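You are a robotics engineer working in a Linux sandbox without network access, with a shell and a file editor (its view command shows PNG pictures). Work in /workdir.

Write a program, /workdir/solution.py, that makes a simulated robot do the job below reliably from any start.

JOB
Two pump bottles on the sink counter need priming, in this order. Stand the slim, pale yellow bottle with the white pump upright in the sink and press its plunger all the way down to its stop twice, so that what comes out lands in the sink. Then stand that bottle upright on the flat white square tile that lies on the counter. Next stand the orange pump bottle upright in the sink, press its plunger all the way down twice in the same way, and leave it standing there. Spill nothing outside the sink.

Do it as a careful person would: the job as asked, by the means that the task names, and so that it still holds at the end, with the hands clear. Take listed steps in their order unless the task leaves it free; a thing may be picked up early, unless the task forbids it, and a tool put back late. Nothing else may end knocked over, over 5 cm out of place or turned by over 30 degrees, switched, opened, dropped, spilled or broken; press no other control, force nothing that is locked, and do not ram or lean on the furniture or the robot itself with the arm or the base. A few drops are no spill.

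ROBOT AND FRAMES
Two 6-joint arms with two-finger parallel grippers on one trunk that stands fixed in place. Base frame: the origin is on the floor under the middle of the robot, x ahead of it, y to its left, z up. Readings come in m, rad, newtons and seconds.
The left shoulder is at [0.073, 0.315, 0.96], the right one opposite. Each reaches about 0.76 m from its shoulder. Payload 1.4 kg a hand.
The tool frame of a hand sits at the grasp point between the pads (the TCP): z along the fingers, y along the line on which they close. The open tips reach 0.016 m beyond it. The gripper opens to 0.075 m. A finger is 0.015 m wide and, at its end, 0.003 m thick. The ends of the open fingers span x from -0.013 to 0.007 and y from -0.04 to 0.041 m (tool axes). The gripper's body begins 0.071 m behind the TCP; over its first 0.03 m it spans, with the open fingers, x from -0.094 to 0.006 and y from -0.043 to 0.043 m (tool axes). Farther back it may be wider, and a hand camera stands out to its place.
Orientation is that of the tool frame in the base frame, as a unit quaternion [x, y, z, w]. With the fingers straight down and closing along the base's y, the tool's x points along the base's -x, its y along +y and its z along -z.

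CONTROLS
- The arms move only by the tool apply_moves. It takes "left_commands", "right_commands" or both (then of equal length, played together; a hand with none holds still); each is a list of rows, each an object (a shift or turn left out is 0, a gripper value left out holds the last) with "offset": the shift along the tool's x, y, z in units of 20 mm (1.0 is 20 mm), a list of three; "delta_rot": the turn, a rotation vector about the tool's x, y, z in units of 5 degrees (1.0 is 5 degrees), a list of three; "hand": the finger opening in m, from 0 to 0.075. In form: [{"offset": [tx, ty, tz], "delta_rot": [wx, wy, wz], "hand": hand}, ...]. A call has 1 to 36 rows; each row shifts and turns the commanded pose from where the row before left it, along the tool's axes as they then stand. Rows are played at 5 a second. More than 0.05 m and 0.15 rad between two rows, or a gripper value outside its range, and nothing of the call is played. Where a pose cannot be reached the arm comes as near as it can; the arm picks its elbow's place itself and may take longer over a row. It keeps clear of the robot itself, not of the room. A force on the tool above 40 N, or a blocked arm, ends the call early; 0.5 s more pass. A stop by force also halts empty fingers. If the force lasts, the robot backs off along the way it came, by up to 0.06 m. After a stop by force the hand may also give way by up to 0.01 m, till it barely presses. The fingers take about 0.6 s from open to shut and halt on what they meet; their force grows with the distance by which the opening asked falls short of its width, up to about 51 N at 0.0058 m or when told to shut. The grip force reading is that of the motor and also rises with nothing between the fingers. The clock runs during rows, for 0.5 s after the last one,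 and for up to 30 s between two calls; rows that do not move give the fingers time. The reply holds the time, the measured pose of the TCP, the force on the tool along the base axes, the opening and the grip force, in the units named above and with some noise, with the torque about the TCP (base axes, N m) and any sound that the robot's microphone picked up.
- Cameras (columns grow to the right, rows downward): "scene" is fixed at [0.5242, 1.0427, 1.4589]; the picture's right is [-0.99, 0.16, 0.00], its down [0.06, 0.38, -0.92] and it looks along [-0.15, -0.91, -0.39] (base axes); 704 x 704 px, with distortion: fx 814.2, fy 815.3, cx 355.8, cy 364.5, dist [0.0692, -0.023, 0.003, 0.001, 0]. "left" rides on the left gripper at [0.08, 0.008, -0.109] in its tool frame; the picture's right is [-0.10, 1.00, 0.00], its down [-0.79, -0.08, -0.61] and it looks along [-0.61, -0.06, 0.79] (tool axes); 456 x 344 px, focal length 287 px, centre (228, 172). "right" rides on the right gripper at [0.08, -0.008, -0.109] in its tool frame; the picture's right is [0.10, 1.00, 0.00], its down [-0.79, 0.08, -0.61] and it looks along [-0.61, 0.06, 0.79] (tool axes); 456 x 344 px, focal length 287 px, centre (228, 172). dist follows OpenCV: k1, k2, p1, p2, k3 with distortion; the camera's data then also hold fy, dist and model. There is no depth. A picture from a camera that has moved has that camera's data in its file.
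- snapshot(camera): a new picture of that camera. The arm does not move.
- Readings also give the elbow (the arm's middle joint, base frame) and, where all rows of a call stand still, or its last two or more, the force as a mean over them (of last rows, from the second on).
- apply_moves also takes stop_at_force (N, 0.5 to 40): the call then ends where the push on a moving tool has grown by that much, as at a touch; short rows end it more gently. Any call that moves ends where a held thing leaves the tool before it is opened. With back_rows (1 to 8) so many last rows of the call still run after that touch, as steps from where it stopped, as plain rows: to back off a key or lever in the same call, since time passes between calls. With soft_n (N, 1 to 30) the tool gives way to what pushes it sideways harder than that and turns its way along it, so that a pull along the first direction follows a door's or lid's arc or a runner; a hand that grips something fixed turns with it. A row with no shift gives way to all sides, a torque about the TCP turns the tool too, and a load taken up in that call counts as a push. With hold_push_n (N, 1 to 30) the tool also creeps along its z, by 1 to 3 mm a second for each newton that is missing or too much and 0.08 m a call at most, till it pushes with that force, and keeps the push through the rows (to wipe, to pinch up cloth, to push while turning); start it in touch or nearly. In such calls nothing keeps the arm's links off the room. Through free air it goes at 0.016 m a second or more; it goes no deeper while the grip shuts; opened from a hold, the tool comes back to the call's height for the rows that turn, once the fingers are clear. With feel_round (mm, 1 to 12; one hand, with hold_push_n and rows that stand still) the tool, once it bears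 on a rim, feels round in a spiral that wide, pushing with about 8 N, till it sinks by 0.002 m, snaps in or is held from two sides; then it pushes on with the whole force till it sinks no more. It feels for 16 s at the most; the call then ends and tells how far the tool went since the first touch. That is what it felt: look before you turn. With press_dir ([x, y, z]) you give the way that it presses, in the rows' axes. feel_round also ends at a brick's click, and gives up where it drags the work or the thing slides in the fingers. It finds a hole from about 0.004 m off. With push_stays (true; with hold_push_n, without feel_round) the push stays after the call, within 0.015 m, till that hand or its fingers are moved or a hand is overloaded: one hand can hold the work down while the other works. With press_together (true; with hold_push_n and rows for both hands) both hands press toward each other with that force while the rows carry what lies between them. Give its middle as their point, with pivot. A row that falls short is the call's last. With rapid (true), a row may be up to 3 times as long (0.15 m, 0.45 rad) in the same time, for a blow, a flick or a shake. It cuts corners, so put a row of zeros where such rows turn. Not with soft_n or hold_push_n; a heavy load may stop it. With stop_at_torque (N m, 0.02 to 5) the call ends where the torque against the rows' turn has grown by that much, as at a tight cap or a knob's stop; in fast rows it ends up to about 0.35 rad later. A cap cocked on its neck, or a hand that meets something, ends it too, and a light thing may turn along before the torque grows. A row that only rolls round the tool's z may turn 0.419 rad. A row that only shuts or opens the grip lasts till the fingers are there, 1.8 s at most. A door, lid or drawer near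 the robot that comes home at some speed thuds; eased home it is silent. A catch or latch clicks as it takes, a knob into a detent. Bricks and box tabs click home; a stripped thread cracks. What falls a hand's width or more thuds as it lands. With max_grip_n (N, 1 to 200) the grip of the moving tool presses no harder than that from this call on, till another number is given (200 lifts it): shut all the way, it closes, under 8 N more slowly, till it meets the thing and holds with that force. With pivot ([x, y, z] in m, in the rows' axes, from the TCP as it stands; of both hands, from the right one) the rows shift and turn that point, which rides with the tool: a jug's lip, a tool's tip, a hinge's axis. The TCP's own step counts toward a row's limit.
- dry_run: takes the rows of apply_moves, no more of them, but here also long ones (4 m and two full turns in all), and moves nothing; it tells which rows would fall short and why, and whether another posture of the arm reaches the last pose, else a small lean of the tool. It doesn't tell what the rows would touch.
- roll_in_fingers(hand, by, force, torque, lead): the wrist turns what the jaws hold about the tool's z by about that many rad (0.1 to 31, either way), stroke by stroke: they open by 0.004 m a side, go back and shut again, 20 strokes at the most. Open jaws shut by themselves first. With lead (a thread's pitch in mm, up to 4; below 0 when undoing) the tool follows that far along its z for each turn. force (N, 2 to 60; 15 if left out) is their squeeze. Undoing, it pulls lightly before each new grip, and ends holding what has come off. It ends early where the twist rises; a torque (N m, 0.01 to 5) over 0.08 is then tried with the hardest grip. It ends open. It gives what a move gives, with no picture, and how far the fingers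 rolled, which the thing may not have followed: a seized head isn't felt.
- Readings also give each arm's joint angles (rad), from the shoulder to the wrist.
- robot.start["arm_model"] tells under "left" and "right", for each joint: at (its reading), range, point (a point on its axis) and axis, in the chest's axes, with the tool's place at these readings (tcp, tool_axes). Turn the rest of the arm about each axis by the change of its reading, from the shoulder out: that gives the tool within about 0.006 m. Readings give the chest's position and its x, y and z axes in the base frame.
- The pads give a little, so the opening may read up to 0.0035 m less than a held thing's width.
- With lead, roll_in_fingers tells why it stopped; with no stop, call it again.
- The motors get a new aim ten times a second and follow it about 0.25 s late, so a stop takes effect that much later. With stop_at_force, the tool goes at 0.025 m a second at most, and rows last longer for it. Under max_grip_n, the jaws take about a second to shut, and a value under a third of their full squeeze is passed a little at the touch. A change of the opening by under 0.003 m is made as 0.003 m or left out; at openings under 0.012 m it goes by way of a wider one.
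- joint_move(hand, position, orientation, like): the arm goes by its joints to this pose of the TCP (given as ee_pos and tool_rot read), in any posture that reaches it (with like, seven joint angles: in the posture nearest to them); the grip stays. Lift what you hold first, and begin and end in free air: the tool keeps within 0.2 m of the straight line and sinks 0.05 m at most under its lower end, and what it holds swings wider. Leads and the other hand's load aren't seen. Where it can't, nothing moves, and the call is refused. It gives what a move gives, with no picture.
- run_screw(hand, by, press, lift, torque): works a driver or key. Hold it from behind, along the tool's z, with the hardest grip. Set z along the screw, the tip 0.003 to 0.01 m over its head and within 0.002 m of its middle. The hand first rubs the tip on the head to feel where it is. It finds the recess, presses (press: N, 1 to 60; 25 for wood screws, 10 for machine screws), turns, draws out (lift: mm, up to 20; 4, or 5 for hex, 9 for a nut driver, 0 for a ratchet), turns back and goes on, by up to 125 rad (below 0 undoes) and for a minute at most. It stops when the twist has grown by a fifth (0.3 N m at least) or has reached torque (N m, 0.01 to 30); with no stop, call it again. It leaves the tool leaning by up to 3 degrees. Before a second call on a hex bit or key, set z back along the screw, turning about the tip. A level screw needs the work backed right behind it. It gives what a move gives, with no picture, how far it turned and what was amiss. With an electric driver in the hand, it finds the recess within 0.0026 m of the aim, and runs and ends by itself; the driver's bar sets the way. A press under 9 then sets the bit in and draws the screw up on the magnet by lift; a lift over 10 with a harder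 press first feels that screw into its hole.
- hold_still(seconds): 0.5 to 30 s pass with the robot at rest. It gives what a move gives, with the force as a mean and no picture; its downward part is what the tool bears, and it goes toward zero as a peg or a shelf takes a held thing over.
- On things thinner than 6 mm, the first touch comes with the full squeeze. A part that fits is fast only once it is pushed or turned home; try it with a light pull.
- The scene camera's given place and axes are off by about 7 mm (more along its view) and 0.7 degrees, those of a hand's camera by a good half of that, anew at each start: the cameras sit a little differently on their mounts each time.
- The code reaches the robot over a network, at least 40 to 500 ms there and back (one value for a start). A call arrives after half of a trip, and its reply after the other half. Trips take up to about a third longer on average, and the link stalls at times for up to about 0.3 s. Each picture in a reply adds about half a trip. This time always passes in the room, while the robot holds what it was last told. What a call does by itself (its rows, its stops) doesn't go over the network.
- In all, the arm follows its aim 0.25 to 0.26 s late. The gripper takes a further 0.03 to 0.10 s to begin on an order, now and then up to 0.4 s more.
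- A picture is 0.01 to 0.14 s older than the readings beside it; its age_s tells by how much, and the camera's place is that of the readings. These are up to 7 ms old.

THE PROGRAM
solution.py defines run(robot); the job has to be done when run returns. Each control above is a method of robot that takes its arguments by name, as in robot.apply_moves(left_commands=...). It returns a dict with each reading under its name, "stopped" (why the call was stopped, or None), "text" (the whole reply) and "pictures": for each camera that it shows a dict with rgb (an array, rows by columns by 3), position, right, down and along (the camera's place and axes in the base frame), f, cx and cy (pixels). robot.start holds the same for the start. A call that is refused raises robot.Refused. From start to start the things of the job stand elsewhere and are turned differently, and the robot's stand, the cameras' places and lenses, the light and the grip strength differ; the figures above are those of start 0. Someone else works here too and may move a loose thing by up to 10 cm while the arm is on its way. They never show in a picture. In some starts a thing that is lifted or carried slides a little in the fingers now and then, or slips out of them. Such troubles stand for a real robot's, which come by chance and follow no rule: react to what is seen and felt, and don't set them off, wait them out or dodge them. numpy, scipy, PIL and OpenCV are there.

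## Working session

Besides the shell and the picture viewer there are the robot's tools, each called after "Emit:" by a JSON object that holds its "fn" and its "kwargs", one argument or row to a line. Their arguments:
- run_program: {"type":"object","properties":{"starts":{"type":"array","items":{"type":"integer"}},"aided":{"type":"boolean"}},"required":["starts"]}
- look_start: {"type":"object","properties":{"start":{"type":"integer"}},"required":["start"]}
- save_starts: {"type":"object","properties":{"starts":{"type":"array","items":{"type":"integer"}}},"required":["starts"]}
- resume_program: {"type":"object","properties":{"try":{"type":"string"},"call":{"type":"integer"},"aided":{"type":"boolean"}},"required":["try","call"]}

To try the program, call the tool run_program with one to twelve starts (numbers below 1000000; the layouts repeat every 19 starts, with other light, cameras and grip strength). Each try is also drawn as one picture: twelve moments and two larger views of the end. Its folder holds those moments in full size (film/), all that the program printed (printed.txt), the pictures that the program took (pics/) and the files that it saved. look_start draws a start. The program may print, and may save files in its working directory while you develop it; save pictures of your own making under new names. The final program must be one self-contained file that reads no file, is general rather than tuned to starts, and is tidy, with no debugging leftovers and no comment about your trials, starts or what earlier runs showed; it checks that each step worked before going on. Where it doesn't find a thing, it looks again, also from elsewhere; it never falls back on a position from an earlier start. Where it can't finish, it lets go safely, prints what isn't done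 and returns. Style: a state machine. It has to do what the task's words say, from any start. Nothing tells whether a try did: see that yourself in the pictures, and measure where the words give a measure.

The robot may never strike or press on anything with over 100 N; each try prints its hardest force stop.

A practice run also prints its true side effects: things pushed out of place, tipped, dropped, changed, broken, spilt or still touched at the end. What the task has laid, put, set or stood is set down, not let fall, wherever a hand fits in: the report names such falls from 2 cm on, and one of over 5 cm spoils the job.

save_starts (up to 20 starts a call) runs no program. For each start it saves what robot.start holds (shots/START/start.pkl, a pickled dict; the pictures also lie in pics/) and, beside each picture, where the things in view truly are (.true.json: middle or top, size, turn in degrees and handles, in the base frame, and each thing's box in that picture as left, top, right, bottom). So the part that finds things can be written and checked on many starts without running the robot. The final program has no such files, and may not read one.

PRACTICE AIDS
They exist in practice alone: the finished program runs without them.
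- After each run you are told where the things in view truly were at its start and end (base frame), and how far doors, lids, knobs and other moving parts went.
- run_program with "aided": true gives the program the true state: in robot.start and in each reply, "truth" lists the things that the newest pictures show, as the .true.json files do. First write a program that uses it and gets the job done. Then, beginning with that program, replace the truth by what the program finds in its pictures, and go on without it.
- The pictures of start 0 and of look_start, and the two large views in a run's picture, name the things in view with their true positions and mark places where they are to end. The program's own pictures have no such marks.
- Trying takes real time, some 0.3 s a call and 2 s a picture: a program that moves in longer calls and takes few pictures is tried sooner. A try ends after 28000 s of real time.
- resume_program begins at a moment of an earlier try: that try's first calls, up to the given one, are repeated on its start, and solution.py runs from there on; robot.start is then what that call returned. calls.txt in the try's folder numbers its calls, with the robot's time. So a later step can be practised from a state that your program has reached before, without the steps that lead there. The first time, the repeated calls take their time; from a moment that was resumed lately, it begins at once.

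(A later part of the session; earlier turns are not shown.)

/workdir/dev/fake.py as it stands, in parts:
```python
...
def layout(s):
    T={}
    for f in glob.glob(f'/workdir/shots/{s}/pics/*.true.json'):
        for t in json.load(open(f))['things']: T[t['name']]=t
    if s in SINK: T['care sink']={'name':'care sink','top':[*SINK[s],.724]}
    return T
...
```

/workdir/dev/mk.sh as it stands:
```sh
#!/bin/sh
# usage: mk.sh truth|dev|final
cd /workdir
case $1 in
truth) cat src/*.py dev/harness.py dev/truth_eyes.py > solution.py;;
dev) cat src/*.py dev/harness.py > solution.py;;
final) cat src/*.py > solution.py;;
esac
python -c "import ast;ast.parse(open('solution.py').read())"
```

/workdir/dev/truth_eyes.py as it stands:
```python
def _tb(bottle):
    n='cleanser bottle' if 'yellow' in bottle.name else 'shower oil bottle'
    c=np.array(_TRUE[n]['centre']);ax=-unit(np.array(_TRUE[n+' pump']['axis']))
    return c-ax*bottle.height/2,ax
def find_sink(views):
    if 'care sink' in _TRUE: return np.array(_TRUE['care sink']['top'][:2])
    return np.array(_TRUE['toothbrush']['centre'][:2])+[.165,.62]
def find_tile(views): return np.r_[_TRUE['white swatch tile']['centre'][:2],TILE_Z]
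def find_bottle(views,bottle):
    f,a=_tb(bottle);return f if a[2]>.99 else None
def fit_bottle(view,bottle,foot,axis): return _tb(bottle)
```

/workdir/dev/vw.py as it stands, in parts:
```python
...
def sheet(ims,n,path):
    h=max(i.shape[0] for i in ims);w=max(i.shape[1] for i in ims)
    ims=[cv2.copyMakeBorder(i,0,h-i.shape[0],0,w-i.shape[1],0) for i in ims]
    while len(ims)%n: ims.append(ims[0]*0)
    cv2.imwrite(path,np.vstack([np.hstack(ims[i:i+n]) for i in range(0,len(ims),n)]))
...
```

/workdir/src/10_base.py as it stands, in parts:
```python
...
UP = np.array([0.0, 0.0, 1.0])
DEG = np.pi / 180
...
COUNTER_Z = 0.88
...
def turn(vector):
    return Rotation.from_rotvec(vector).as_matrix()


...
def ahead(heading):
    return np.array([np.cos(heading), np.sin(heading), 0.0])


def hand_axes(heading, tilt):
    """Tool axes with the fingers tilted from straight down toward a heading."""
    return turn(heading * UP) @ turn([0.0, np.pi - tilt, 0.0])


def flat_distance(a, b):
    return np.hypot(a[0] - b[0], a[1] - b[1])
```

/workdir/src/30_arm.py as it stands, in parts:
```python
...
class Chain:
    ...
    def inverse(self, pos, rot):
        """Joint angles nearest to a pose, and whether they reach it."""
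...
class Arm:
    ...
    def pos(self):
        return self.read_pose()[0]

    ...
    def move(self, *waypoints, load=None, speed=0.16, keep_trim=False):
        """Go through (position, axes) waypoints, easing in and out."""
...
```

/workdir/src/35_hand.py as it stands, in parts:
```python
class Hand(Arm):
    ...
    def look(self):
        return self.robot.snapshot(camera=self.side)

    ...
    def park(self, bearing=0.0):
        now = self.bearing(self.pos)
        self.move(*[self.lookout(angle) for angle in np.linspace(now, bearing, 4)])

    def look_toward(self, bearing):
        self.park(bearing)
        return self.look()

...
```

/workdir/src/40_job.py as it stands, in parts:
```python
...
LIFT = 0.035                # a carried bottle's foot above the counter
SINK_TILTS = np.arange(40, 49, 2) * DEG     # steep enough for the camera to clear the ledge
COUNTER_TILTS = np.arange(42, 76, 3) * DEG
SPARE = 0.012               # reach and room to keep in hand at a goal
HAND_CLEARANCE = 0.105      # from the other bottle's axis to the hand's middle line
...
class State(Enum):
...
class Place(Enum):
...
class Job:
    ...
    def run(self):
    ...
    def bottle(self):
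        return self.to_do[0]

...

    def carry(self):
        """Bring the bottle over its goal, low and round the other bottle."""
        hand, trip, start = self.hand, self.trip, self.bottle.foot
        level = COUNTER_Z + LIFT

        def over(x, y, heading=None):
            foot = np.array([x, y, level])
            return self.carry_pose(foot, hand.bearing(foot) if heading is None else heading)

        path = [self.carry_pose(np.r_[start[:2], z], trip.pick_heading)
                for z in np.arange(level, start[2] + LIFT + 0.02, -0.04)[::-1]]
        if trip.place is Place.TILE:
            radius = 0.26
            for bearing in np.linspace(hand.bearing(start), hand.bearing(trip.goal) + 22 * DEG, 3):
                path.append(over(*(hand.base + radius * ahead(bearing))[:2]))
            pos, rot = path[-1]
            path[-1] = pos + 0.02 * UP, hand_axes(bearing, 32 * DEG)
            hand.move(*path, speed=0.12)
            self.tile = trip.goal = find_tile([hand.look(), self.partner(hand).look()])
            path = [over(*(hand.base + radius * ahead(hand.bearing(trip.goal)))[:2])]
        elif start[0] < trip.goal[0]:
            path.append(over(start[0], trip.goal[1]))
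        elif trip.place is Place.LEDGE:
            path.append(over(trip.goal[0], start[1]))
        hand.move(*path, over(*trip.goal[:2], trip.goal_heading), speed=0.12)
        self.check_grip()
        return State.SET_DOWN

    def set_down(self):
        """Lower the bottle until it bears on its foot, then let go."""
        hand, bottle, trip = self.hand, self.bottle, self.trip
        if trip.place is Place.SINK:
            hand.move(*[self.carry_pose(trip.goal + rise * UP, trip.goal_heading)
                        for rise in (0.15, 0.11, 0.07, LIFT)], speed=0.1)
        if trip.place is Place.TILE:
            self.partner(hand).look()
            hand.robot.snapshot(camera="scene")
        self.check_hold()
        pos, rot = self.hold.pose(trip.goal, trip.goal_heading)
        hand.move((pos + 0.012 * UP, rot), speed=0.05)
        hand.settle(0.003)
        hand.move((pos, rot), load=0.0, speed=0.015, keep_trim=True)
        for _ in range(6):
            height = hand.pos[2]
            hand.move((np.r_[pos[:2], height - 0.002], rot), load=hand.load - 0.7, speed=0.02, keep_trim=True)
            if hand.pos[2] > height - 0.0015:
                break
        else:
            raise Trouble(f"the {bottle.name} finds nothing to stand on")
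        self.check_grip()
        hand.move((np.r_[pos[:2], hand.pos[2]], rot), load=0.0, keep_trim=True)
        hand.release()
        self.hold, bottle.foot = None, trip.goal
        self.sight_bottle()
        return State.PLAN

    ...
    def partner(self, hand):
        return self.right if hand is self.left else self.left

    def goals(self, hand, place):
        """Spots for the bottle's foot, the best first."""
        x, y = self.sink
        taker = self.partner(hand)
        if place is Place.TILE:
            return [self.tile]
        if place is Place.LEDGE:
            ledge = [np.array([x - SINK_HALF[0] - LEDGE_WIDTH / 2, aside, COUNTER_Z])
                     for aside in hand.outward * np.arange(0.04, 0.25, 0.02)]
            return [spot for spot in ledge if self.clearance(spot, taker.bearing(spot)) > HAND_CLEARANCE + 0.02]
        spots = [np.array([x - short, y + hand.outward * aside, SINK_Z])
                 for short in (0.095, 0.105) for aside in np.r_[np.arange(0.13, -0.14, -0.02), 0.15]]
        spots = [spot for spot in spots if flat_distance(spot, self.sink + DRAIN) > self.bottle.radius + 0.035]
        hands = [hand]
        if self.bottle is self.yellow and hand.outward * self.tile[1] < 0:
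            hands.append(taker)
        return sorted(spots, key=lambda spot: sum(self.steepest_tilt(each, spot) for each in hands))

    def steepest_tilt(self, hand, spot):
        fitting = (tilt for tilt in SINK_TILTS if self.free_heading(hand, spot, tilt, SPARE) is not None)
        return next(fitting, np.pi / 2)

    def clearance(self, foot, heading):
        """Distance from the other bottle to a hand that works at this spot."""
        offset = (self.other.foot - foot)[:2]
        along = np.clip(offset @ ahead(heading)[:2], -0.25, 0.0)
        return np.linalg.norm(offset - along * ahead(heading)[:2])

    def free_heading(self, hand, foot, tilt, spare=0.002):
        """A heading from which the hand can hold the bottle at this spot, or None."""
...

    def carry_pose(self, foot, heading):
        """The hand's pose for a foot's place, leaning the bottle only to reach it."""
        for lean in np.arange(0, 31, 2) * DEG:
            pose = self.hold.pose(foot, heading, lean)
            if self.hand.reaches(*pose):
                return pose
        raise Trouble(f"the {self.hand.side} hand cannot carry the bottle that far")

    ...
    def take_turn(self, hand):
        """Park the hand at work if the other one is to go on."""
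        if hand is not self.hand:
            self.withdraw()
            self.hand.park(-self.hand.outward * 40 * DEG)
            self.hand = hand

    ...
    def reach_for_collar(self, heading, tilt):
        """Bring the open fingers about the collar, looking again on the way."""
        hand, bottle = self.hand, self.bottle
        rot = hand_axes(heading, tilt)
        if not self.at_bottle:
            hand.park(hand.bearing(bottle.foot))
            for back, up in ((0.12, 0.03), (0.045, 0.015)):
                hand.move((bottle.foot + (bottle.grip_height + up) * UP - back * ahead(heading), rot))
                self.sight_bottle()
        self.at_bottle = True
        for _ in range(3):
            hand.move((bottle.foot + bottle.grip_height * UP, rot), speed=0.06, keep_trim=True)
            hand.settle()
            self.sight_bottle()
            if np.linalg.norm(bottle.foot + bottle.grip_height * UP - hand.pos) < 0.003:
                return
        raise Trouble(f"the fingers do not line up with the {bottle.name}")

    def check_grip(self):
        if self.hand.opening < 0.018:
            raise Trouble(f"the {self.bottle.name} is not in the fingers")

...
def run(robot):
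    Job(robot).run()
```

```bash
cd /workdir && cat > dev/ed.py <<'E'
class Ed:
    def __init__(s,p): s.p='/workdir/'+p;s.s=open(s.p).read()
    def sub(s,a,b):
        assert s.s.count(a)==1,(a,s.s.count(a));s.s=s.s.replace(a,b);return s
    def between(s,a,b,new):
        i=s.s.index(a);j=s.s.index(b,i);s.s=s.s[:i]+new+s.s[j:];return s
    def save(s): open(s.p,'w').write(s.s)
E
python - <<'E'
import sys;sys.path.insert(0,'/workdir/dev');from ed import Ed
e=Ed('src/40_job.py')
e.between("    def carry(self):","    def set_down(self)",'''    def carry(self):
        """Bring the bottle over its goal, low and round the other bottle."""
        hand, trip, start = self.hand, self.trip, self.bottle.foot
        path = [self.carry_pose(np.r_[start[:2], z], trip.pick_heading)
                for z in np.arange(CARRY_Z, start[2] + LIFT + 0.02, -0.04)[::-1]]
        if trip.place is Place.TILE:
            bearing = hand.bearing(self.tile) - hand.outward * 22 * DEG
            viewpoint = hand.base + 0.26 * ahead(bearing)
            path += self.route(start, trip.pick_heading, viewpoint, bearing)
            hand.move(*path, (path[-1][0] + 0.02 * UP, hand_axes(bearing, 32 * DEG)), speed=0.12)
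            self.tile = trip.goal = find_tile([hand.look(), self.partner(hand).look()])
            trip.goal_heading = self.free_heading(hand, self.tile, trip.tilt)
            path = self.route(viewpoint, bearing, trip.goal, trip.goal_heading)
        else:
            path += self.route(start, trip.pick_heading, trip.goal, trip.goal_heading)
        hand.move(*path, speed=0.12)
        self.check_grip()
        return State.SET_DOWN

''')
e.sub("    def carry_pose(self",'''    def route(self, start, start_heading, goal, goal_heading):
        """Poses that lead back to a lane along the counter, along it and in to the goal."""
        for lane in np.arange(min(start[0], goal[0]), 0.24, -0.02):
            corners = np.array([np.r_[(foot - back * (foot[0] - lane) / np.cos(heading) * ahead(heading))[:2], heading]
                                for foot, heading, back in ((start, start_heading, 0), (start, start_heading, 1),
                                                            (goal, goal_heading, 1), (goal, goal_heading, 0))])
            steps = np.vstack([np.linspace(a, b, 2 + int(flat_distance(a, b) / 0.04))[1:]
                               for a, b in zip(corners, corners[1:])])
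            if all(self.clearance(step, step[2]) > HAND_CLEARANCE - 0.005 for step in steps):
                break
        return [self.carry_pose(np.array([x, y, CARRY_Z]), heading) for x, y, heading in steps]

    def carry_pose(self''')
e.sub("SINK_TILTS = ","CARRY_Z = COUNTER_Z + LIFT\nSINK_TILTS = ")
e.between("    def steepest_tilt","    def clearance",'''    def awkwardness(self, hand, spot):
        """How far the hand has to tilt and swing to hold the bottle at a spot in the sink."""
        for tilt in SINK_TILTS:
            heading = self.free_heading(hand, spot, tilt, SPARE)
            if heading is not None:
                return min(tilt + 0.4 * abs(heading - hand.bearing(spot)), 52 * DEG)
        return 52 * DEG

''')
e.sub("self.steepest_tilt(each","self.awkwardness(each")
e.save()
E
dev/mk.sh truth; cat > dev/sim.py <<'E'
# kinematic stand-in: catches coding errors and shows the planned paths
import sys,pickle,numpy as np,copy,time,os
sys.path[:0]=['/workdir','/workdir/dev'];import solution as S
from fake import layout
from scipy.spatial.transform import Rotation as Rot
class Sim:
    Refused=KeyError
    def __init__(s,n):
        s.start=pickle.load(open(f'/workdir/shots/{n}/start.pkl','rb'));s.T=layout(n);s.t=0;s.calls=0;s.pics=0
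        for b in('cleanser bottle','shower oil bottle'): s.T.setdefault(b+' pump',{'name':b+' pump','axis':[0,0,-1.],'now':0})
        s.p={h:np.array(s.start[h+'_ee_pos']) for h in('left','right')};s.R={h:Rot.from_quat(s.start[h+'_tool_rot']).as_matrix() for h in s.p};s.w={h:.075 for h in s.p};s.held={}
        s.start['truth']=list(s.T.values());s.read={};s.trace=[]
    def snapshot(s,camera): s.pics+=1;return {'pictures':{camera:s.start['pictures'][camera]}}
    def apply_moves(s,**kw):
        f=sys._getframe(1)
        while not isinstance(f.f_locals.get('self'),S.Arm): f=f.f_back
        arm=f.f_locals['self'];h=arm.side;rows=kw[h+'_commands'];s.t+=.2*len(rows)+.7;s.calls+=1
        for r in rows:
            assert np.linalg.norm(r['offset'])*.02<=.05 and np.linalg.norm(r['delta_rot'])*5*S.DEG<=.15,r
            s.w[h]=r.get('hand',s.w[h]);s.p[h]=s.p[h]+s.R[h]@np.array(r['offset'])*.02;s.R[h]=s.R[h]@S.turn(np.array(r['delta_rot'])*5*S.DEG)
            if not arm.chain.inverse(s.p[h],s.R[h])[1] and abs(arm.load)<.1 and not arm.trim.any(): print('unreached',h,s.p[h].round(3))
            s.trace.append((h,s.p[h],s.R[h]))
        p,R=arm.aim;p=p.copy()
        if s.w[h]>.03: s.held.pop(h,None)
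        for b in('cleanser bottle','shower oil bottle'):
            c=np.array(s.T[b]['centre']);ax=-np.array(s.T[b+' pump']['axis']);H=s.T[b]['size'][2]
            if s.w[h]<.02 and h not in s.held and np.linalg.norm(c+ax*H/2-p)<.015: s.held[h]=(b,R.T@(c-p),R.T@ax)
        if h in s.held:
            b,c,ax=s.held[h]
            if arm.load<0: p[2]=s.read[h+'_ee_pos'][2]
            s.T[b]=dict(s.T[b],centre=p+R@c);s.T[b+' pump']=dict(s.T[b+' pump'],axis=-R@ax)
        elif arm.load<0: p[2]=s.top-min(.013,-arm.load*.0008)+arm.load*.00045
        else: s.top=p[2]-.007
        s.read.update({h+'_ee_pos':p,h+'_tool_rot':Rot.from_matrix(R).as_quat(),h+'_gripper_width':max(.027,s.w[h]) if h in s.held else s.w[h],'stopped':None,'truth':list(s.T.values()),h+'_wrist_force':[0,0,-arm.load]})
        return dict(s.read)
os.chdir('/tmp');S._pk=type('x',(),{'dump':staticmethod(lambda *a:0)})
import cv2;from vw import sheet
ims=[]
for n in map(int,sys.argv[1:] or range(19)):
    r=Sim(n);T=copy.deepcopy(r.T);t0=time.time();S.run(r);print(n,'t',round(r.t),'calls',r.calls,'pics',r.pics,'cpu',round(time.time()-t0))
    im=np.full((330,480,3),255,np.uint8);px=lambda p:(int(240-p[1]*400),int(360-p[0]*400))
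    k=np.array(T['care sink']['top'][:2]);cv2.rectangle(im,px(k-S.SINK_HALF),px(k+S.SINK_HALF),(0,0,0));cv2.line(im,px([k[0]-.245,-1]),px([k[0]-.245,1]),(0,0,0))
    for t in T.values():
        if 'foot_top_z' in t and t['foot_top_z'][0]>.87: cv2.circle(im,px(t['centre']),int(t['size'][0]*200),(0,140,255) if 'oil b' in t['name'] else (0,160,0),1)
    for h,p,R in r.trace:
        cv2.line(im,px(p),px(p-R[:,2]*.1),(255,220,220) if h=='left' else (220,220,255))
    for h,p,R in r.trace: cv2.circle(im,px(p),1,(255,0,0) if h=='left' else (0,0,255),-1)
    cv2.circle(im,px(T['shower oil bottle']['centre']),10,(0,140,255),2);cv2.putText(im,str(n),(5,20),0,.7,(0,0,0));ims.append(im)
sheet(ims,4,'/workdir/v/a.png')
E
python dev/sim.py 0 2 5 10 11 12 14 15
```

```text
0 t 233 calls 139 pics 56 cpu 3
2 t 228 calls 139 pics 56 cpu 3
5 t 218 calls 130 pics 52 cpu 2
10 t 213 calls 130 pics 52 cpu 2
11 t 215 calls 130 pics 52 cpu 2
12 t 218 calls 130 pics 52 cpu 2
14 t 227 calls 139 pics 56 cpu 3
15 t 217 calls 130 pics 52 cpu 2
```

View /workdir/v/a.png

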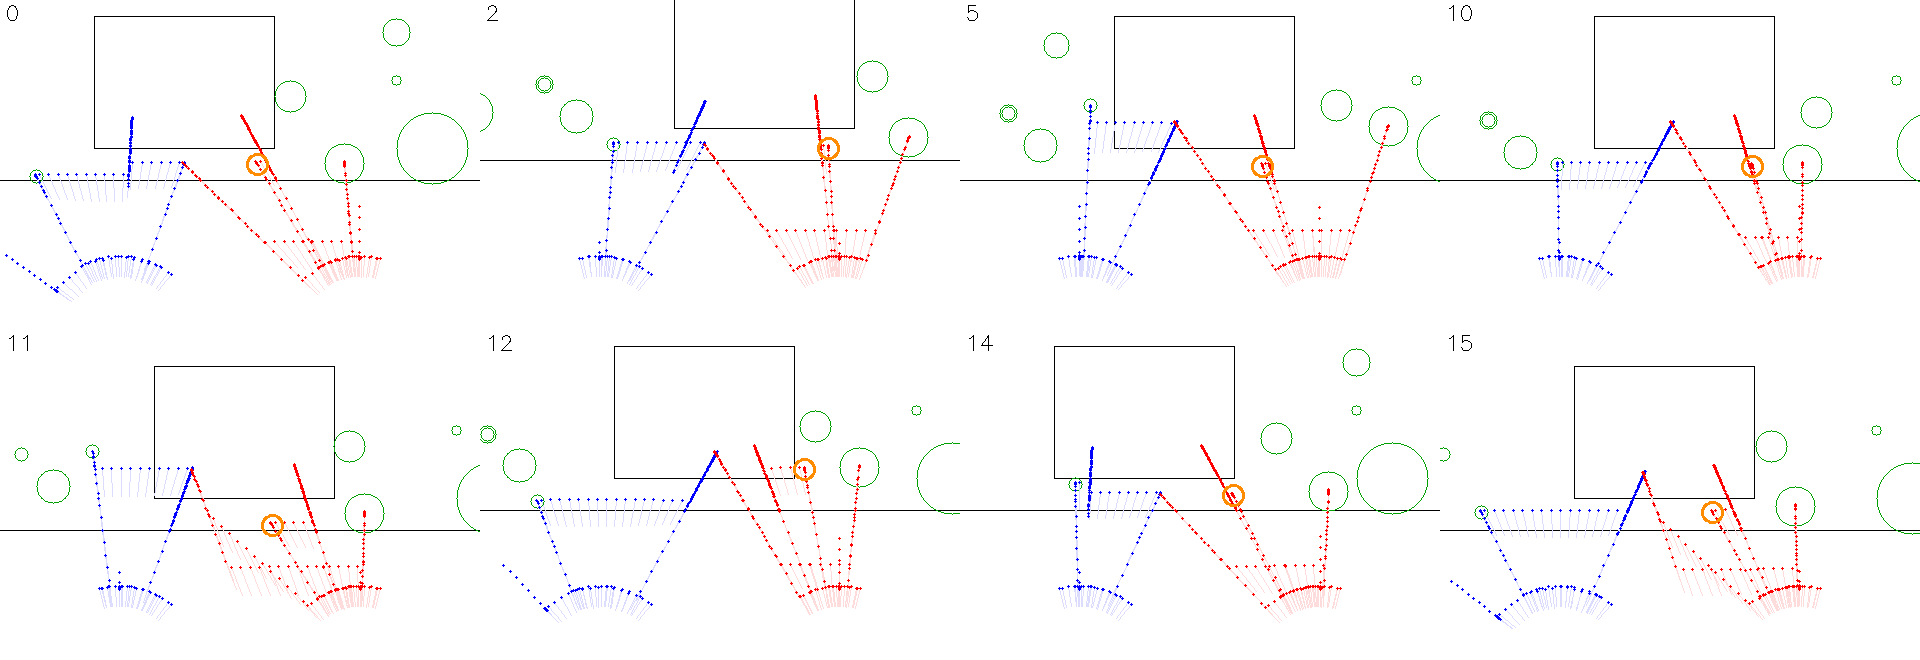

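```bash
cd /workdir && python - <<'E'
import sys;sys.path.insert(0,'/workdir/dev');from ed import Ed
e=Ed('src/40_job.py')
e.sub("self.hand.park(-self.hand.outward * 40 * DEG)","self.hand.park()")
e.sub("find_tile([hand.look(), self.partner(hand).look()])","find_tile([hand.look(), self.partner(hand).look_toward(self.partner(hand).bearing(self.tile))])")
e.sub('''            hand.park(hand.bearing(bottle.foot))
''','''            hand.park(hand.bearing(bottle.foot - 0.25 * ahead(heading)))
''')
e.sub('''        for _ in range(6):
            height = hand.pos[2]''','''        for _ in range(7):
            height = hand.pos[2]''')
e.save()
E
dev/mk.sh truth; python dev/sim.py 0 15
```

```text
0 t 236 calls 140 pics 56 cpu 3
15 t 221 calls 131 pics 52 cpu 2
```

Emit:
{"fn": "run_program", "kwargs": {
  "starts": [22,19,24,30],
  "aided": true
}}

```text
start 22: the program ran to its end; ended at 79 s after 64 calls; force stops 0; side effects: cleanser tipped; cleanser pump was pressed out of turn; picture: runs/008_start22/film.png
truly, at the start (base frame, m): cleanser bottle middle [0.422, 0.201, 0.966], turned -40.0 degrees; cleanser bottle pump middle [0.421, 0.2, 1.079], slid to -0.0 (shut 0.0, open 0.013); white swatch tile middle [0.497, -0.415, 0.884], turned -115.0 degrees; shower oil bottle middle [0.477, -0.285, 0.969], turned -17.0 degrees; shower oil bottle pump middle [0.476, -0.287, 1.084], slid to -0.0 (shut 0.0, open 0.013); nail brush middle [0.51, 0.462, 0.893], turned -75.0 degrees; measuring beaker middle [0.61, -0.278, 0.935], turned -90.0 degrees; soap drawer middle [0.558, 0.485, 0.747], slid to 0.0 (shut 0.0, open 0.366); bath thermometer key middle [0.578, 0.542, 1.027], slid to -0.0 (shut 0.0, open 0.003); bath thermometer middle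 [0.59, 0.542, 0.98], turned -90.0 degrees; dental drawer middle [0.558, -0.51, 0.747], slid to 0.0 (shut 0.0, open 0.366); toothbrush middle [0.48, -0.63, 0.889], turned 0.0 degrees
truly, at the end (base frame, m): cleanser bottle middle [0.563, 0.108, 0.743], turned 28.0 degrees; white swatch tile middle [0.497, -0.415, 0.884], turned -115.0 degrees; shower oil bottle middle [0.477, -0.285, 0.969], turned -17.0 degrees; shower oil bottle pump middle [0.476, -0.287, 1.084], slid to -0.0 (shut 0.0, open 0.013); measuring beaker middle [0.61, -0.278, 0.935], turned -90.0 degrees; toothbrush middle [0.48, -0.63, 0.889], turned 0.0 degrees; nail brush middle [0.51, 0.462, 0.893], turned -75.0 degrees
truly, parts that move: cleanser bottle pump slides from 0 (shut) to 13 (open) mm: -0 at the start, -0 to 13 on the way, -0 at the end; shower oil bottle pump slides from 0 (shut) to 13 (open) mm: -0 at the start, -0 to -0 on the way, -0 at the end; soap drawer slides from 0 (shut) to 366 (open) mm: 0 at the start, 0 to 0 on the way, 0 at the end; bath thermometer key slides from 0 (shut) to 3 (open) mm: -0 at the start, -0 to -0 on the way, -0 at the end; dental drawer slides from 0 (shut) to 366 (open) mm: 0 at the start, 0 to 0 on the way, 0 at the end; sensor soap dispenser switch turns from 0 (shut) to 56 (open) degrees: -0 at the start, -0 to -0 on the way, -0 at the end; swan neck tap heat knob turns from 0 (shut) to 90 (open) degrees: 0 at the start, 0 to 0 on the way, 0 at the end; swan neck tap lever turns from 0 (shut) to 60 (open) degrees: 0 at the start, 0 to 0 on the way, 0 at the end
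PUMP: the left arm was stopped: stopped in row 3 (left hand): the arm was blocked (hand on something outside); the commanded pose is now the measured one

start 19: the program ran to its end; ended at 91 s after 62 calls; force stops 1, the hardest at 121 N; side effects: cleanser pump was pressed out of turn; picture: runs/008_start19/film.png
truly, at the start (base frame, m): cleanser bottle middle [0.459, 0.51, 0.966], turned -68.0 degrees; cleanser bottle pump middle [0.457, 0.509, 1.079], slid to -0.0 (shut 0.0, open 0.013); white swatch tile middle [0.492, -0.261, 0.884], turned -127.0 degrees; shower oil bottle middle [0.49, -0.043, 0.969], turned 42.0 degrees; shower oil bottle pump middle [0.491, -0.044, 1.084], slid to -0.0 (shut 0.0, open 0.013); toothbrush middle [0.53, -0.48, 0.889], turned 0.0 degrees; dental drawer middle [0.608, -0.36, 0.747], slid to 0.0 (shut 0.0, open 0.366); measuring beaker middle [0.66, -0.126, 0.935], turned -90.0 degrees; white electric toothbrush middle [0.7, -0.39, 0.994], turned -90.0 degrees; rolled face cloth middle [0.558, -0.63, 0.899]; soap drawer middle [0.608, 0.635, 0.747], slid to 0.0 (shut 0.0, open 0.366); bath thermometer key middle [0.628, 0.694, 1.027], slid to -0.0 (shut 0.0, open 0.003); bath thermometer middle [0.64, 0.694, 0.98], turned -90.0 degrees; toothbrush charger middle [0.82, -0.39, 0.902], turned -90.0 degrees; aroma diffuser key middle [0.735, -0.574, 0.905], slid to -0.0 (shut 0.0, open 0.003)
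truly, at the end (base frame, m): cleanser bottle middle [0.592, 0.284, 0.805], turned -82.0 degrees; cleanser bottle pump middle [0.525, 0.287, 0.895], slid to -0.0 (shut 0.0, open 0.013); white swatch tile middle [0.492, -0.261, 0.884], turned -127.0 degrees; shower oil bottle middle [0.49, -0.043, 0.969], turned 42.0 degrees; shower oil bottle pump middle [0.491, -0.044, 1.084], slid to -0.0 (shut 0.0, open 0.013); toothbrush middle [0.53, -0.48, 0.889], turned 0.0 degrees
truly, parts that move: cleanser bottle pump slides from 0 (shut) to 13 (open) mm: -0 at the start, -0 to 13 on the way, -0 at the end; shower oil bottle pump slides from 0 (shut) to 13 (open) mm: -0 at the start, -0 to -0 on the way, -0 at the end; dental drawer slides from 0 (shut) to 366 (open) mm: 0 at the start, 0 to 0 on the way, 0 at the end; soap drawer slides from 0 (shut) to 366 (open) mm: 0 at the start, 0 to 0 on the way, 0 at the end; bath thermometer key slides from 0 (shut) to 3 (open) mm: -0 at the start, -0 to -0 on the way, -0 at the end; aroma diffuser key slides from 0 (shut) to 3 (open) mm: -0 at the start, -0 to -0 on the way, -0 at the end; wax warmer heat dial turns from 0 (shut) to 180 (open) degrees: 0 at the start, 0 to 0 on the way, 0 at the end; sensor soap dispenser switch turns from 0 (shut) to 56 (open) degrees: -0 at the start, -0 to -0 on the way, -0 at the end
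PUMP: the left arm was stopped: stopped in row 3 (left hand): the force on the tool passed its limit at 121 N (the readings are from after the stop); the commanded pose is now the measured one

start 24: the program ran to its end; ended at 85 s after 62 calls; force stops 0; side effects: cleanser tipped; cleanser pump was pressed out of turn; picture: runs/008_start24/film.png
truly, at the start (base frame, m): cleanser bottle middle [0.636, 0.273, 0.966], turned -72.0 degrees; care sink top [0.695, -0.01, 0.724], turned -90.0 degrees; cleanser bottle pump middle [0.634, 0.272, 1.079], slid to -0.0 (shut 0.0, open 0.013); white swatch tile middle [0.583, -0.47, 0.884], turned 26.0 degrees; shower oil bottle middle [0.484, -0.157, 0.969], turned 60.0 degrees; shower oil bottle pump middle [0.486, -0.158, 1.084], slid to -0.0 (shut 0.0, open 0.013); nail brush middle [0.536, 0.4, 0.893], turned -75.0 degrees; measuring beaker middle [0.636, -0.34, 0.935], turned -90.0 degrees; thermometer stand middle [0.616, 0.48, 0.925], turned -90.0 degrees; bath thermometer middle [0.616, 0.48, 0.98], turned -90.0 degrees; soap drawer middle [0.608, 0.485, 0.747], slid to 0.0 (shut 0.0, open 0.366); dental drawer middle [0.608, -0.51, 0.747], slid to 0.0 (shut 0.0, open 0.366); toothbrush middle [0.53, -0.63, 0.889], turned 0.0 degrees; white electric toothbrush middle [0.7, -0.54, 0.994], turned -90.0 degrees; sensor soap dispenser middle [0.786, 0.36, 0.977], turned -90.0 degrees
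truly, at the end (base frame, m): cleanser bottle middle [0.583, 0.094, 0.743], turned 16.0 degrees; care sink top [0.695, -0.01, 0.724], turned -90.0 degrees; white swatch tile middle [0.583, -0.47, 0.884], turned 26.0 degrees; shower oil bottle middle [0.484, -0.157, 0.969], turned 60.0 degrees; shower oil bottle pump middle [0.486, -0.158, 1.084], slid to -0.0 (shut 0.0, open 0.013); nail brush middle [0.536, 0.4, 0.893], turned -75.0 degrees; measuring beaker middle [0.636, -0.34, 0.935], turned -90.0 degrees
truly, parts that move: cleanser bottle pump slides from 0 (shut) to 13 (open) mm: -0 at the start, -0 to 13 on the way, -0 at the end; shower oil bottle pump slides from 0 (shut) to 13 (open) mm: -0 at the start, -0 to -0 on the way, -0 at the end; soap drawer slides from 0 (shut) to 366 (open) mm: 0 at the start, 0 to 0 on the way, 0 at the end; dental drawer slides from 0 (shut) to 366 (open) mm: 0 at the start, 0 to 0 on the way, 0 at the end; bath thermometer key slides from 0 (shut) to 3 (open) mm: -0 at the start, -0 to -0 on the way, -0 at the end; sensor soap dispenser switch turns from 0 (shut) to 56 (open) degrees: -0 at the start, -0 to -0 on the way, -0 at the end; swan neck tap heat knob turns from 0 (shut) to 90 (open) degrees: 0 at the start, 0 to 0 on the way, 0 at the end; swan neck tap lever turns from 0 (shut) to 60 (open) degrees: 0 at the start, 0 to 0 on the way, 0 at the end
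PUMP: the left arm was stopped: stopped in row 19 (left hand): the arm was blocked (hand on something outside); the commanded pose is now the measured one

start 30: the program ran to its end; ended at 231 s after 207 calls; force stops 1, the hardest at 114 N; side effects: lotion tipped; picture: runs/008_start30/film.png
truly, at the start (base frame, m): cleanser bottle middle [0.597, 0.368, 0.966], turned -134.0 degrees; care sink top [0.645, -0.01, 0.724], turned -90.0 degrees; cleanser bottle pump middle [0.596, 0.369, 1.079], slid to -0.0 (shut 0.0, open 0.013); white swatch tile middle [0.442, -0.312, 0.884], turned -97.0 degrees; shower oil bottle middle [0.411, -0.081, 0.969], turned -97.0 degrees; shower oil bottle pump middle [0.409, -0.081, 1.084], slid to -0.0 (shut 0.0, open 0.013); nail brush middle [0.51, 0.466, 0.893], turned -75.0 degrees; measuring beaker middle [0.61, -0.274, 0.935], turned -90.0 degrees; soap drawer middle [0.558, 0.485, 0.747], slid to 0.0 (shut 0.0, open 0.366); dental drawer middle [0.558, -0.51, 0.747], slid to 0.0 (shut 0.0, open 0.366); toothbrush middle [0.48, -0.63, 0.889], turned 0.0 degrees; thermometer stand middle [0.59, 0.546, 0.925], turned -90.0 degrees; bath thermometer key middle [0.578, 0.546, 1.027], slid to -0.0 (shut 0.0, open 0.003); bath thermometer middle [0.59, 0.546, 0.98], turned -90.0 degrees; white electric toothbrush middle [0.65, -0.54, 0.994], turned -90.0 degrees
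truly, at the end (base frame, m): cleanser bottle middle [0.441, -0.313, 0.974], turned 178.0 degrees; care sink top [0.645, -0.01, 0.724], turned -90.0 degrees; cleanser bottle pump middle [0.441, -0.311, 1.087], slid to -0.0 (shut 0.0, open 0.013); white swatch tile middle [0.442, -0.312, 0.884], turned -97.0 degrees; shower oil bottle middle [0.564, -0.187, 0.805], turned 176.0 degrees; shower oil bottle pump middle [0.492, -0.227, 0.884], slid to -0.0 (shut 0.0, open 0.013); measuring beaker middle [0.61, -0.274, 0.935], turned -90.0 degrees
truly, parts that move: cleanser bottle pump slides from 0 (shut) to 13 (open) mm: -0 at the start, -0 to 13 on the way, -0 at the end; shower oil bottle pump slides from 0 (shut) to 13 (open) mm: -0 at the start, -0 to 13 on the way, -0 at the end; soap drawer slides from 0 (shut) to 366 (open) mm: 0 at the start, 0 to 0 on the way, 0 at the end; dental drawer slides from 0 (shut) to 366 (open) mm: 0 at the start, 0 to 0 on the way, 0 at the end; bath thermometer key slides from 0 (shut) to 3 (open) mm: -0 at the start, -0 to -0 on the way, -0 at the end; white electric toothbrush key slides from 0 (shut) to 2 (open) mm: -0 at the start, -0 to -0 on the way, -0 at the end; sensor soap dispenser switch turns from 0 (shut) to 56 (open) degrees: -0 at the start, -0 to -0 on the way, -0 at the end; wax warmer heat dial turns from 0 (shut) to 180 (open) degrees: 0 at the start, 0 to 0 on the way, 0 at the end
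PUMP: the right arm was stopped: stopped in row 5 (right hand): the force on the tool passed its limit at 114 N (the readings are from after the stop); the commanded pose is now the measured one
```

```bash
cd /workdir; for r in 22 19 24; do echo == $r; python dev/lg.py 008_start$r 'press' | sed 's/pump.press.push.move//' | cut -c1-170; done; echo == 30;  python dev/lg.py 008_start30 'press' | sed 's/pump.press.push.move//' | awk '{ if ($0 ~ /L-(1\.0|15\.0|19|23\.0|27|31)/) print }' | cut -c1-170
```

```text
== 22
45 57.6 l  p[542 66 954] e[2 -0 9] r[0.3 -0.9 0.0] L-1.0 w0.0 | foot[546 64 724] ax[1 -0] col-tcp[6 -3 -63] pump2.1 Fz4.0
47 58.9 l  p[540 66 953] e[-0 -0 8] r[0.2 -0.3 0.0] L-3.0 w0.0 | foot[546 64 724] ax[-0 -0] col-tcp[6 -2 -61] pump2.9 Fz5.8
48 60.3 l  p[539 66 949] e[-1 -1 4] r[0.4 0.1 0.1] L-6.0 w0.0 | foot[546 64 724] ax[-0 -0] col-tcp[7 -2 -57] pump5.4 Fz5.8
49 61.6 l  p[538 67 946] e[-2 0 1] r[0.2 0.7 0.1] L-9.0 w0.0 | foot[547 64 724] ax[-1 1] col-tcp[7 -1 -54] pump7.7 Fz11.6
50 62.9 l  p[537 67 942] e[-3 0 -3] r[0.2 1.4 0.1] L-12.0 w0.0 | foot[547 64 724] ax[-1 1] col-tcp[8 -1 -50] pump9.9 Fz12.2
51 64.3 l  p[538 68 938] e[-2 1 -4] r[0.3 1.0 -0.0] L-15.0 w0.0 | foot[547 64 724] ax[-0 -0] col-tcp[9 -4 -47] pump13.0 Fz17.3
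52 65.7 l  p[537 68 934] e[-4 1 -4] r[0.6 1.5 -0.0] L-19.0 w0.0 | foot[547 64 724] ax[-0 -0] col-tcp[10 -4 -43] pump13.0 Fz20.4
54 67.5 l  p[536 68 927] e[-5 1 -7] r[0.6 1.7 -0.2] L-23.0 w0.0 | foot[547 64 724] ax[-0 -0] col-tcp[11 -4 -36] pump13.0 Fz23.5
55 68.8 l  p[536 67 925] e[-4 -0 -2] r[0.7 1.7 0.0] L-27.0 w0.0 | foot[546 64 724] ax[1 -0] col-tcp[12 -3 -33] pump13.0 Fz31.3
56 70.6 l  p[552 59 952] e[12 -8 28] r[0.8 -5.2 0.1] L-31.0 w0.0 | foot[547 64 724] ax[2 -0] col-tcp[0 5 -61] pump4.2 Fz4.9 stopped:stopped in row 3 (left hand): the arm 
== 19
41 65.2 l  p[585 268 945] e[-2 1 0] r[-0.0 0.5 -0.1] L-1.0 w0.0 | foot[593 267 724] ax[-0 -0] col-tcp[8 -2 -53] pump-0.0 Fz1.2
43 66.7 l  p[584 267 942] e[-3 -0 -3] r[-0.2 0.6 0.0] L-3.0 w0.0 | foot[593 267 724] ax[1 -0] col-tcp[11 -0 -50] pump0.4 Fz3.9
44 68.1 l  p[583 268 938] e[-4 1 -4] r[-0.1 0.8 0.1] L-6.0 w0.0 | foot[593 267 724] ax[-0 -0] col-tcp[10 -1 -46] pump3.3 Fz5.3
45 69.6 l  p[583 268 935] e[-4 1 -3] r[-0.1 1.4 -0.0] L-9.0 w0.0 | foot[593 267 724] ax[-0 -0] col-tcp[10 -1 -44] pump5.6 Fz7.0
46 71.0 l  p[584 268 931] e[-3 0 -4] r[-0.2 1.2 -0.0] L-12.0 w0.0 | foot[593 267 724] ax[1 -0] col-tcp[11 -1 -39] pump8.8 Fz12.2
47 72.5 l  p[586 268 928] e[-0 1 -3] r[-0.2 0.4 0.1] L-15.0 w0.0 | foot[593 267 724] ax[2 -0] col-tcp[12 -1 -36] pump11.2 Fz15.0
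48 74.0 l  p[589 268 924] e[2 0 -4] r[-0.2 -0.3 0.1] L-19.0 w0.0 | foot[594 267 724] ax[3 -0] col-tcp[13 -1 -32] pump13.0 Fz17.9
50 75.9 l  p[589 267 919] e[2 -0 -5] r[-0.2 -0.1 0.1] L-23.0 w0.0 | foot[594 267 724] ax[2 -0] col-tcp[12 0 -27] pump13.0 Fz20.6
51 77.4 l  p[587 267 914] e[0 0 -4] r[-0.2 0.1 0.1] L-27.0 w0.0 | foot[594 267 724] ax[1 -0] col-tcp[11 -0 -23] pump13.0 Fz25.9
52 78.9 l  p[592 266 912] e[5 -1 -2] r[-0.1 -1.7 0.1] L-31.0 w0.0 | foot[594 267 724] ax[-0 -0] col-tcp[2 1 -21] pump13.0 Fz28.2
54 80.8 l  p[580 266 864] e[-6 -1 -48] r[0.1 3.5 0.2] L-23.2 w0.0 | foot[642 272 735] ax[-33 1] col-tcp[-35 10 6] pump-0.0 Fz0.8 stopped:stopped in row 3 (left hand): the
== 24
41 57.7 l  p[580 61 941] e[-2 1 -4] r[-0.1 0.8 -0.1] L-1.0 w0.0 | foot[588 58 724] ax[-0 -0] col-tcp[8 -3 -50] pump-0.0 Fz3.0
43 59.0 l  p[583 60 940] e[1 -1 -2] r[-0.1 -0.1 0.0] L-3.0 w0.0 | foot[588 58 724] ax[1 -1] col-tcp[8 -4 -48] pump0.9 Fz5.4
44 60.3 l  p[582 61 935] e[0 0 -5] r[-0.1 0.4 0.0] L-6.0 w0.0 | foot[588 59 724] ax[1 -1] col-tcp[8 -4 -43] pump4.7 Fz5.1
45 61.7 l  p[582 61 931] e[-1 0 -4] r[-0.1 0.4 0.1] L-9.0 w0.0 | foot[588 59 724] ax[1 -1] col-tcp[8 -4 -39] pump7.8 Fz10.6
46 63.0 l  p[582 61 927] e[-0 0 -4] r[-0.3 0.3 0.1] L-12.0 w0.0 | foot[588 58 724] ax[1 -1] col-tcp[10 -5 -36] pump10.3 Fz11.1
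47 64.4 l  p[581 61 923] e[-1 -0 -4] r[-0.1 0.4 0.1] L-15.0 w0.0 | foot[588 58 724] ax[1 -1] col-tcp[10 -4 -32] pump12.9 Fz14.1
48 65.8 l  p[583 61 920] e[1 0 -3] r[-0.2 -0.1 0.1] L-19.0 w0.0 | foot[589 59 724] ax[1 -1] col-tcp[9 -6 -29] pump13.0 Fz18.2
50 67.5 l  p[587 60 915] e[5 -1 -5] r[-0.4 -0.6 0.0] L-23.0 w0.0 | foot[589 58 724] ax[1 -1] col-tcp[4 -4 -24] pump13.0 Fz20.3
51 68.9 l  p[586 59 911] e[4 -2 -5] r[-0.3 -1.3 0.1] L-27.0 w0.0 | foot[589 58 724] ax[-0 -0] col-tcp[3 -1 -20] pump13.0 Fz25.6
52 70.2 l  p[556 78 841] e[-26 17 -69] r[-1.0 9.7 -1.3] L-31.0 w0.0 | foot[594 30 741] ax[-11 51] col-tcp[5 101 -30] pump-0.0 Fz17.3
54 75.5 l  p[571 73 845] e[-11 12 4] r[-0.7 4.6 -0.7] L-23.2 w0.0 | foot[606 11 743] ax[-15 55] col-tcp[-10 98 -102] pump-0.0 Fz3.8 stopped:stopped in row 19 (left hand):
== 30
49 54.6 l  p[542 124 951] e[2 -1 6] r[0.2 -0.9 0.1] L-1.0 w0.0 | foot[545 124 724] ax[1 -1] col-tcp[7 -2 -59] pump0.3 Fz1.6
55 60.3 l  p[536 126 934] e[-4 0 -6] r[0.3 1.5 0.1] L-15.0 w0.0 | foot[545 124 724] ax[-0 -0] col-tcp[9 -2 -43] pump12.0 Fz14.6
56 61.5 l  p[536 127 931] e[-4 1 -3] r[0.3 1.7 -0.1] L-19.0 w0.0 | foot[545 124 724] ax[-0 -0] col-tcp[9 -3 -40] pump13.0 Fz19.9
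58 62.8 l  p[534 127 925] e[-6 2 -6] r[0.5 2.2 -0.1] L-23.0 w0.0 | foot[545 124 724] ax[-0 -0] col-tcp[11 -3 -33] pump13.0 Fz24.2
59 64.0 l  p[537 125 922] e[-3 -0 -3] r[0.6 1.5 -0.1] L-27.0 w0.0 | foot[545 124 724] ax[1 -1] col-tcp[12 -3 -30] pump13.0 Fz28.8
60 65.2 l  p[541 124 921] e[1 -1 -1] r[0.7 0.1 -0.1] L-31.0 w0.0 | foot[546 124 724] ax[3 -1] col-tcp[13 -2 -29] pump13.0 Fz31.5
72 78.4 l  p[542 123 951] e[2 -2 6] r[0.3 -0.6 0.1] L-1.0 w0.0 | foot[546 123 724] ax[-0 -0] col-tcp[4 -0 -59] pump0.1 Fz4.4
78 84.4 l  p[538 125 933] e[-2 0 -4] r[0.3 0.5 -0.0] L-15.0 w0.0 | foot[546 124 724] ax[-0 -0] col-tcp[8 -1 -43] pump12.1 Fz14.1
79 85.6 l  p[536 125 929] e[-3 -0 -4] r[0.4 1.1 0.0] L-19.0 w0.0 | foot[546 124 724] ax[-0 -0] col-tcp[10 -1 -38] pump13.0 Fz19.6
81 86.9 l  p[536 125 923] e[-4 0 -6] r[0.6 1.7 0.0] L-23.0 w0.0 | foot[546 124 724] ax[-0 -0] col-tcp[10 -1 -31] pump13.0 Fz24.4
82 88.1 l  p[538 125 921] e[-2 -1 -1] r[0.8 0.4 -0.1] L-27.0 w0.0 | foot[545 124 724] ax[1 -1] col-tcp[11 -2 -30] pump13.0 Fz31.0
83 89.3 l  p[538 125 920] e[-1 -0 -1] r[0.7 0.5 -0.0] L-31.0 w0.0 | foot[546 123 724] ax[1 -0] col-tcp[11 -2 -28] pump13.0 Fz34.2
164 188.2 r  p[537 -146 948] e[-3 -1 -1] r[0.0 0.5 -0.1] L-1.0 w0.0 | foot[546 -143 724] ax[-0 -0] col-tcp[9 3 -52] pump-0.0 Fz-0.6
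170 193.9 r  p[538 -145 931] e[-2 -0 -4] r[-0.0 0.7 -0.0] L-15.0 w0.0 | foot[546 -143 724] ax[1 1] col-tcp[11 4 -35] pump13.0 Fz16.3
171 195.1 r  p[540 -145 930] e[1 -0 -1] r[0.2 0.1 -0.0] L-19.0 w0.0 | foot[545 -143 725] ax[2 1] col-tcp[12 4 -33] pump13.0 Fz19.2
173 196.4 r  p[538 -146 922] e[-2 -1 -8] r[0.3 0.8 -0.1] L-23.0 w0.0 | foot[546 -143 725] ax[2 1] col-tcp[14 5 -25] pump13.0 Fz23.5
174 197.6 r  p[540 -146 920] e[0 -1 -2] r[0.2 0.2 -0.1] L-27.0 w0.0 | foot[546 -143 725] ax[2 1] col-tcp[11 4 -23] pump13.0 Fz28.2
175 198.8 r  p[541 -145 919] e[1 0 -1] r[0.2 -0.2 -0.2] L-31.0 w0.0 | foot[547 -143 724] ax[1 1] col-tcp[9 4 -23] pump13.0 Fz30.7
186 211.2 r  p[542 -145 948] e[2 0 -2] r[0.0 -0.3 0.0] L-1.0 w0.0 | foot[547 -143 724] ax[1 1] col-tcp[7 4 -52] pump0.3 Fz3.6
192 216.9 r  p[537 -146 931] e[-3 -1 -4] r[0.2 0.8 -0.1] L-15.0 w0.0 | foot[547 -143 724] ax[-0 -0] col-tcp[10 3 -35] pump13.0 Fz16.7
193 218.1 r  p[537 -146 927] e[-3 -1 -3] r[0.1 0.9 -0.2] L-19.0 w0.0 | foot[547 -142 724] ax[1 -0] col-tcp[12 4 -31] pump13.0 Fz20.9
195 219.4 r  p[539 -145 922] e[-1 0 -6] r[0.0 0.7 -0.3] L-23.0 w0.0 | foot[547 -143 725] ax[2 1] col-tcp[13 4 -25] pump13.0 Fz23.6
196 220.6 r  p[544 -144 920] e[4 0 -2] r[0.2 -0.5 -0.2] L-27.0 w0.0 | foot[547 -143 725] ax[1 1] col-tcp[7 3 -23] pump13.0 Fz26.1
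197 221.8 r  p[545 -144 918] e[5 1 -1] r[0.2 -1.1 -0.2] L-31.0 w0.0 | foot[547 -143 724] ax[1 1] col-tcp[4 2 -22] pump13.0 Fz29.8
```

```bash
cd /workdir && cat > /tmp/p.py <<'E'
import sys,pickle,numpy as np,cv2
sys.path.insert(0,'/workdir/dev');from vw import sheet
ims=[]
for r in sys.argv[2:]:
    L=pickle.load(open(f'runs/{r}/log.pkl','rb'))
    for i,e in enumerate(L):
        if e['kind']=='snap' and e['cam']!='scene' and sys.argv[1] in e['tag']:
            im=e['r']['pictures'][e['cam']]['rgb'][::-1,::-1,::-1][165:315,170:290]
            im=cv2.resize(((im/255.)**.7*255).astype(np.uint8),None,fx=2,fy=2,interpolation=cv2.INTER_CUBIC);cv2.putText(im,f"{r[9:]} {i} L{e['load']:.0f}",(4,14),0,.5,(0,255,255));ims.append(im)
sheet(ims,8,'v/a.png')
E
python /tmp/p.py pump 008_start19 008_start24 008_start30 008_start22
```

```text
(no output)
```

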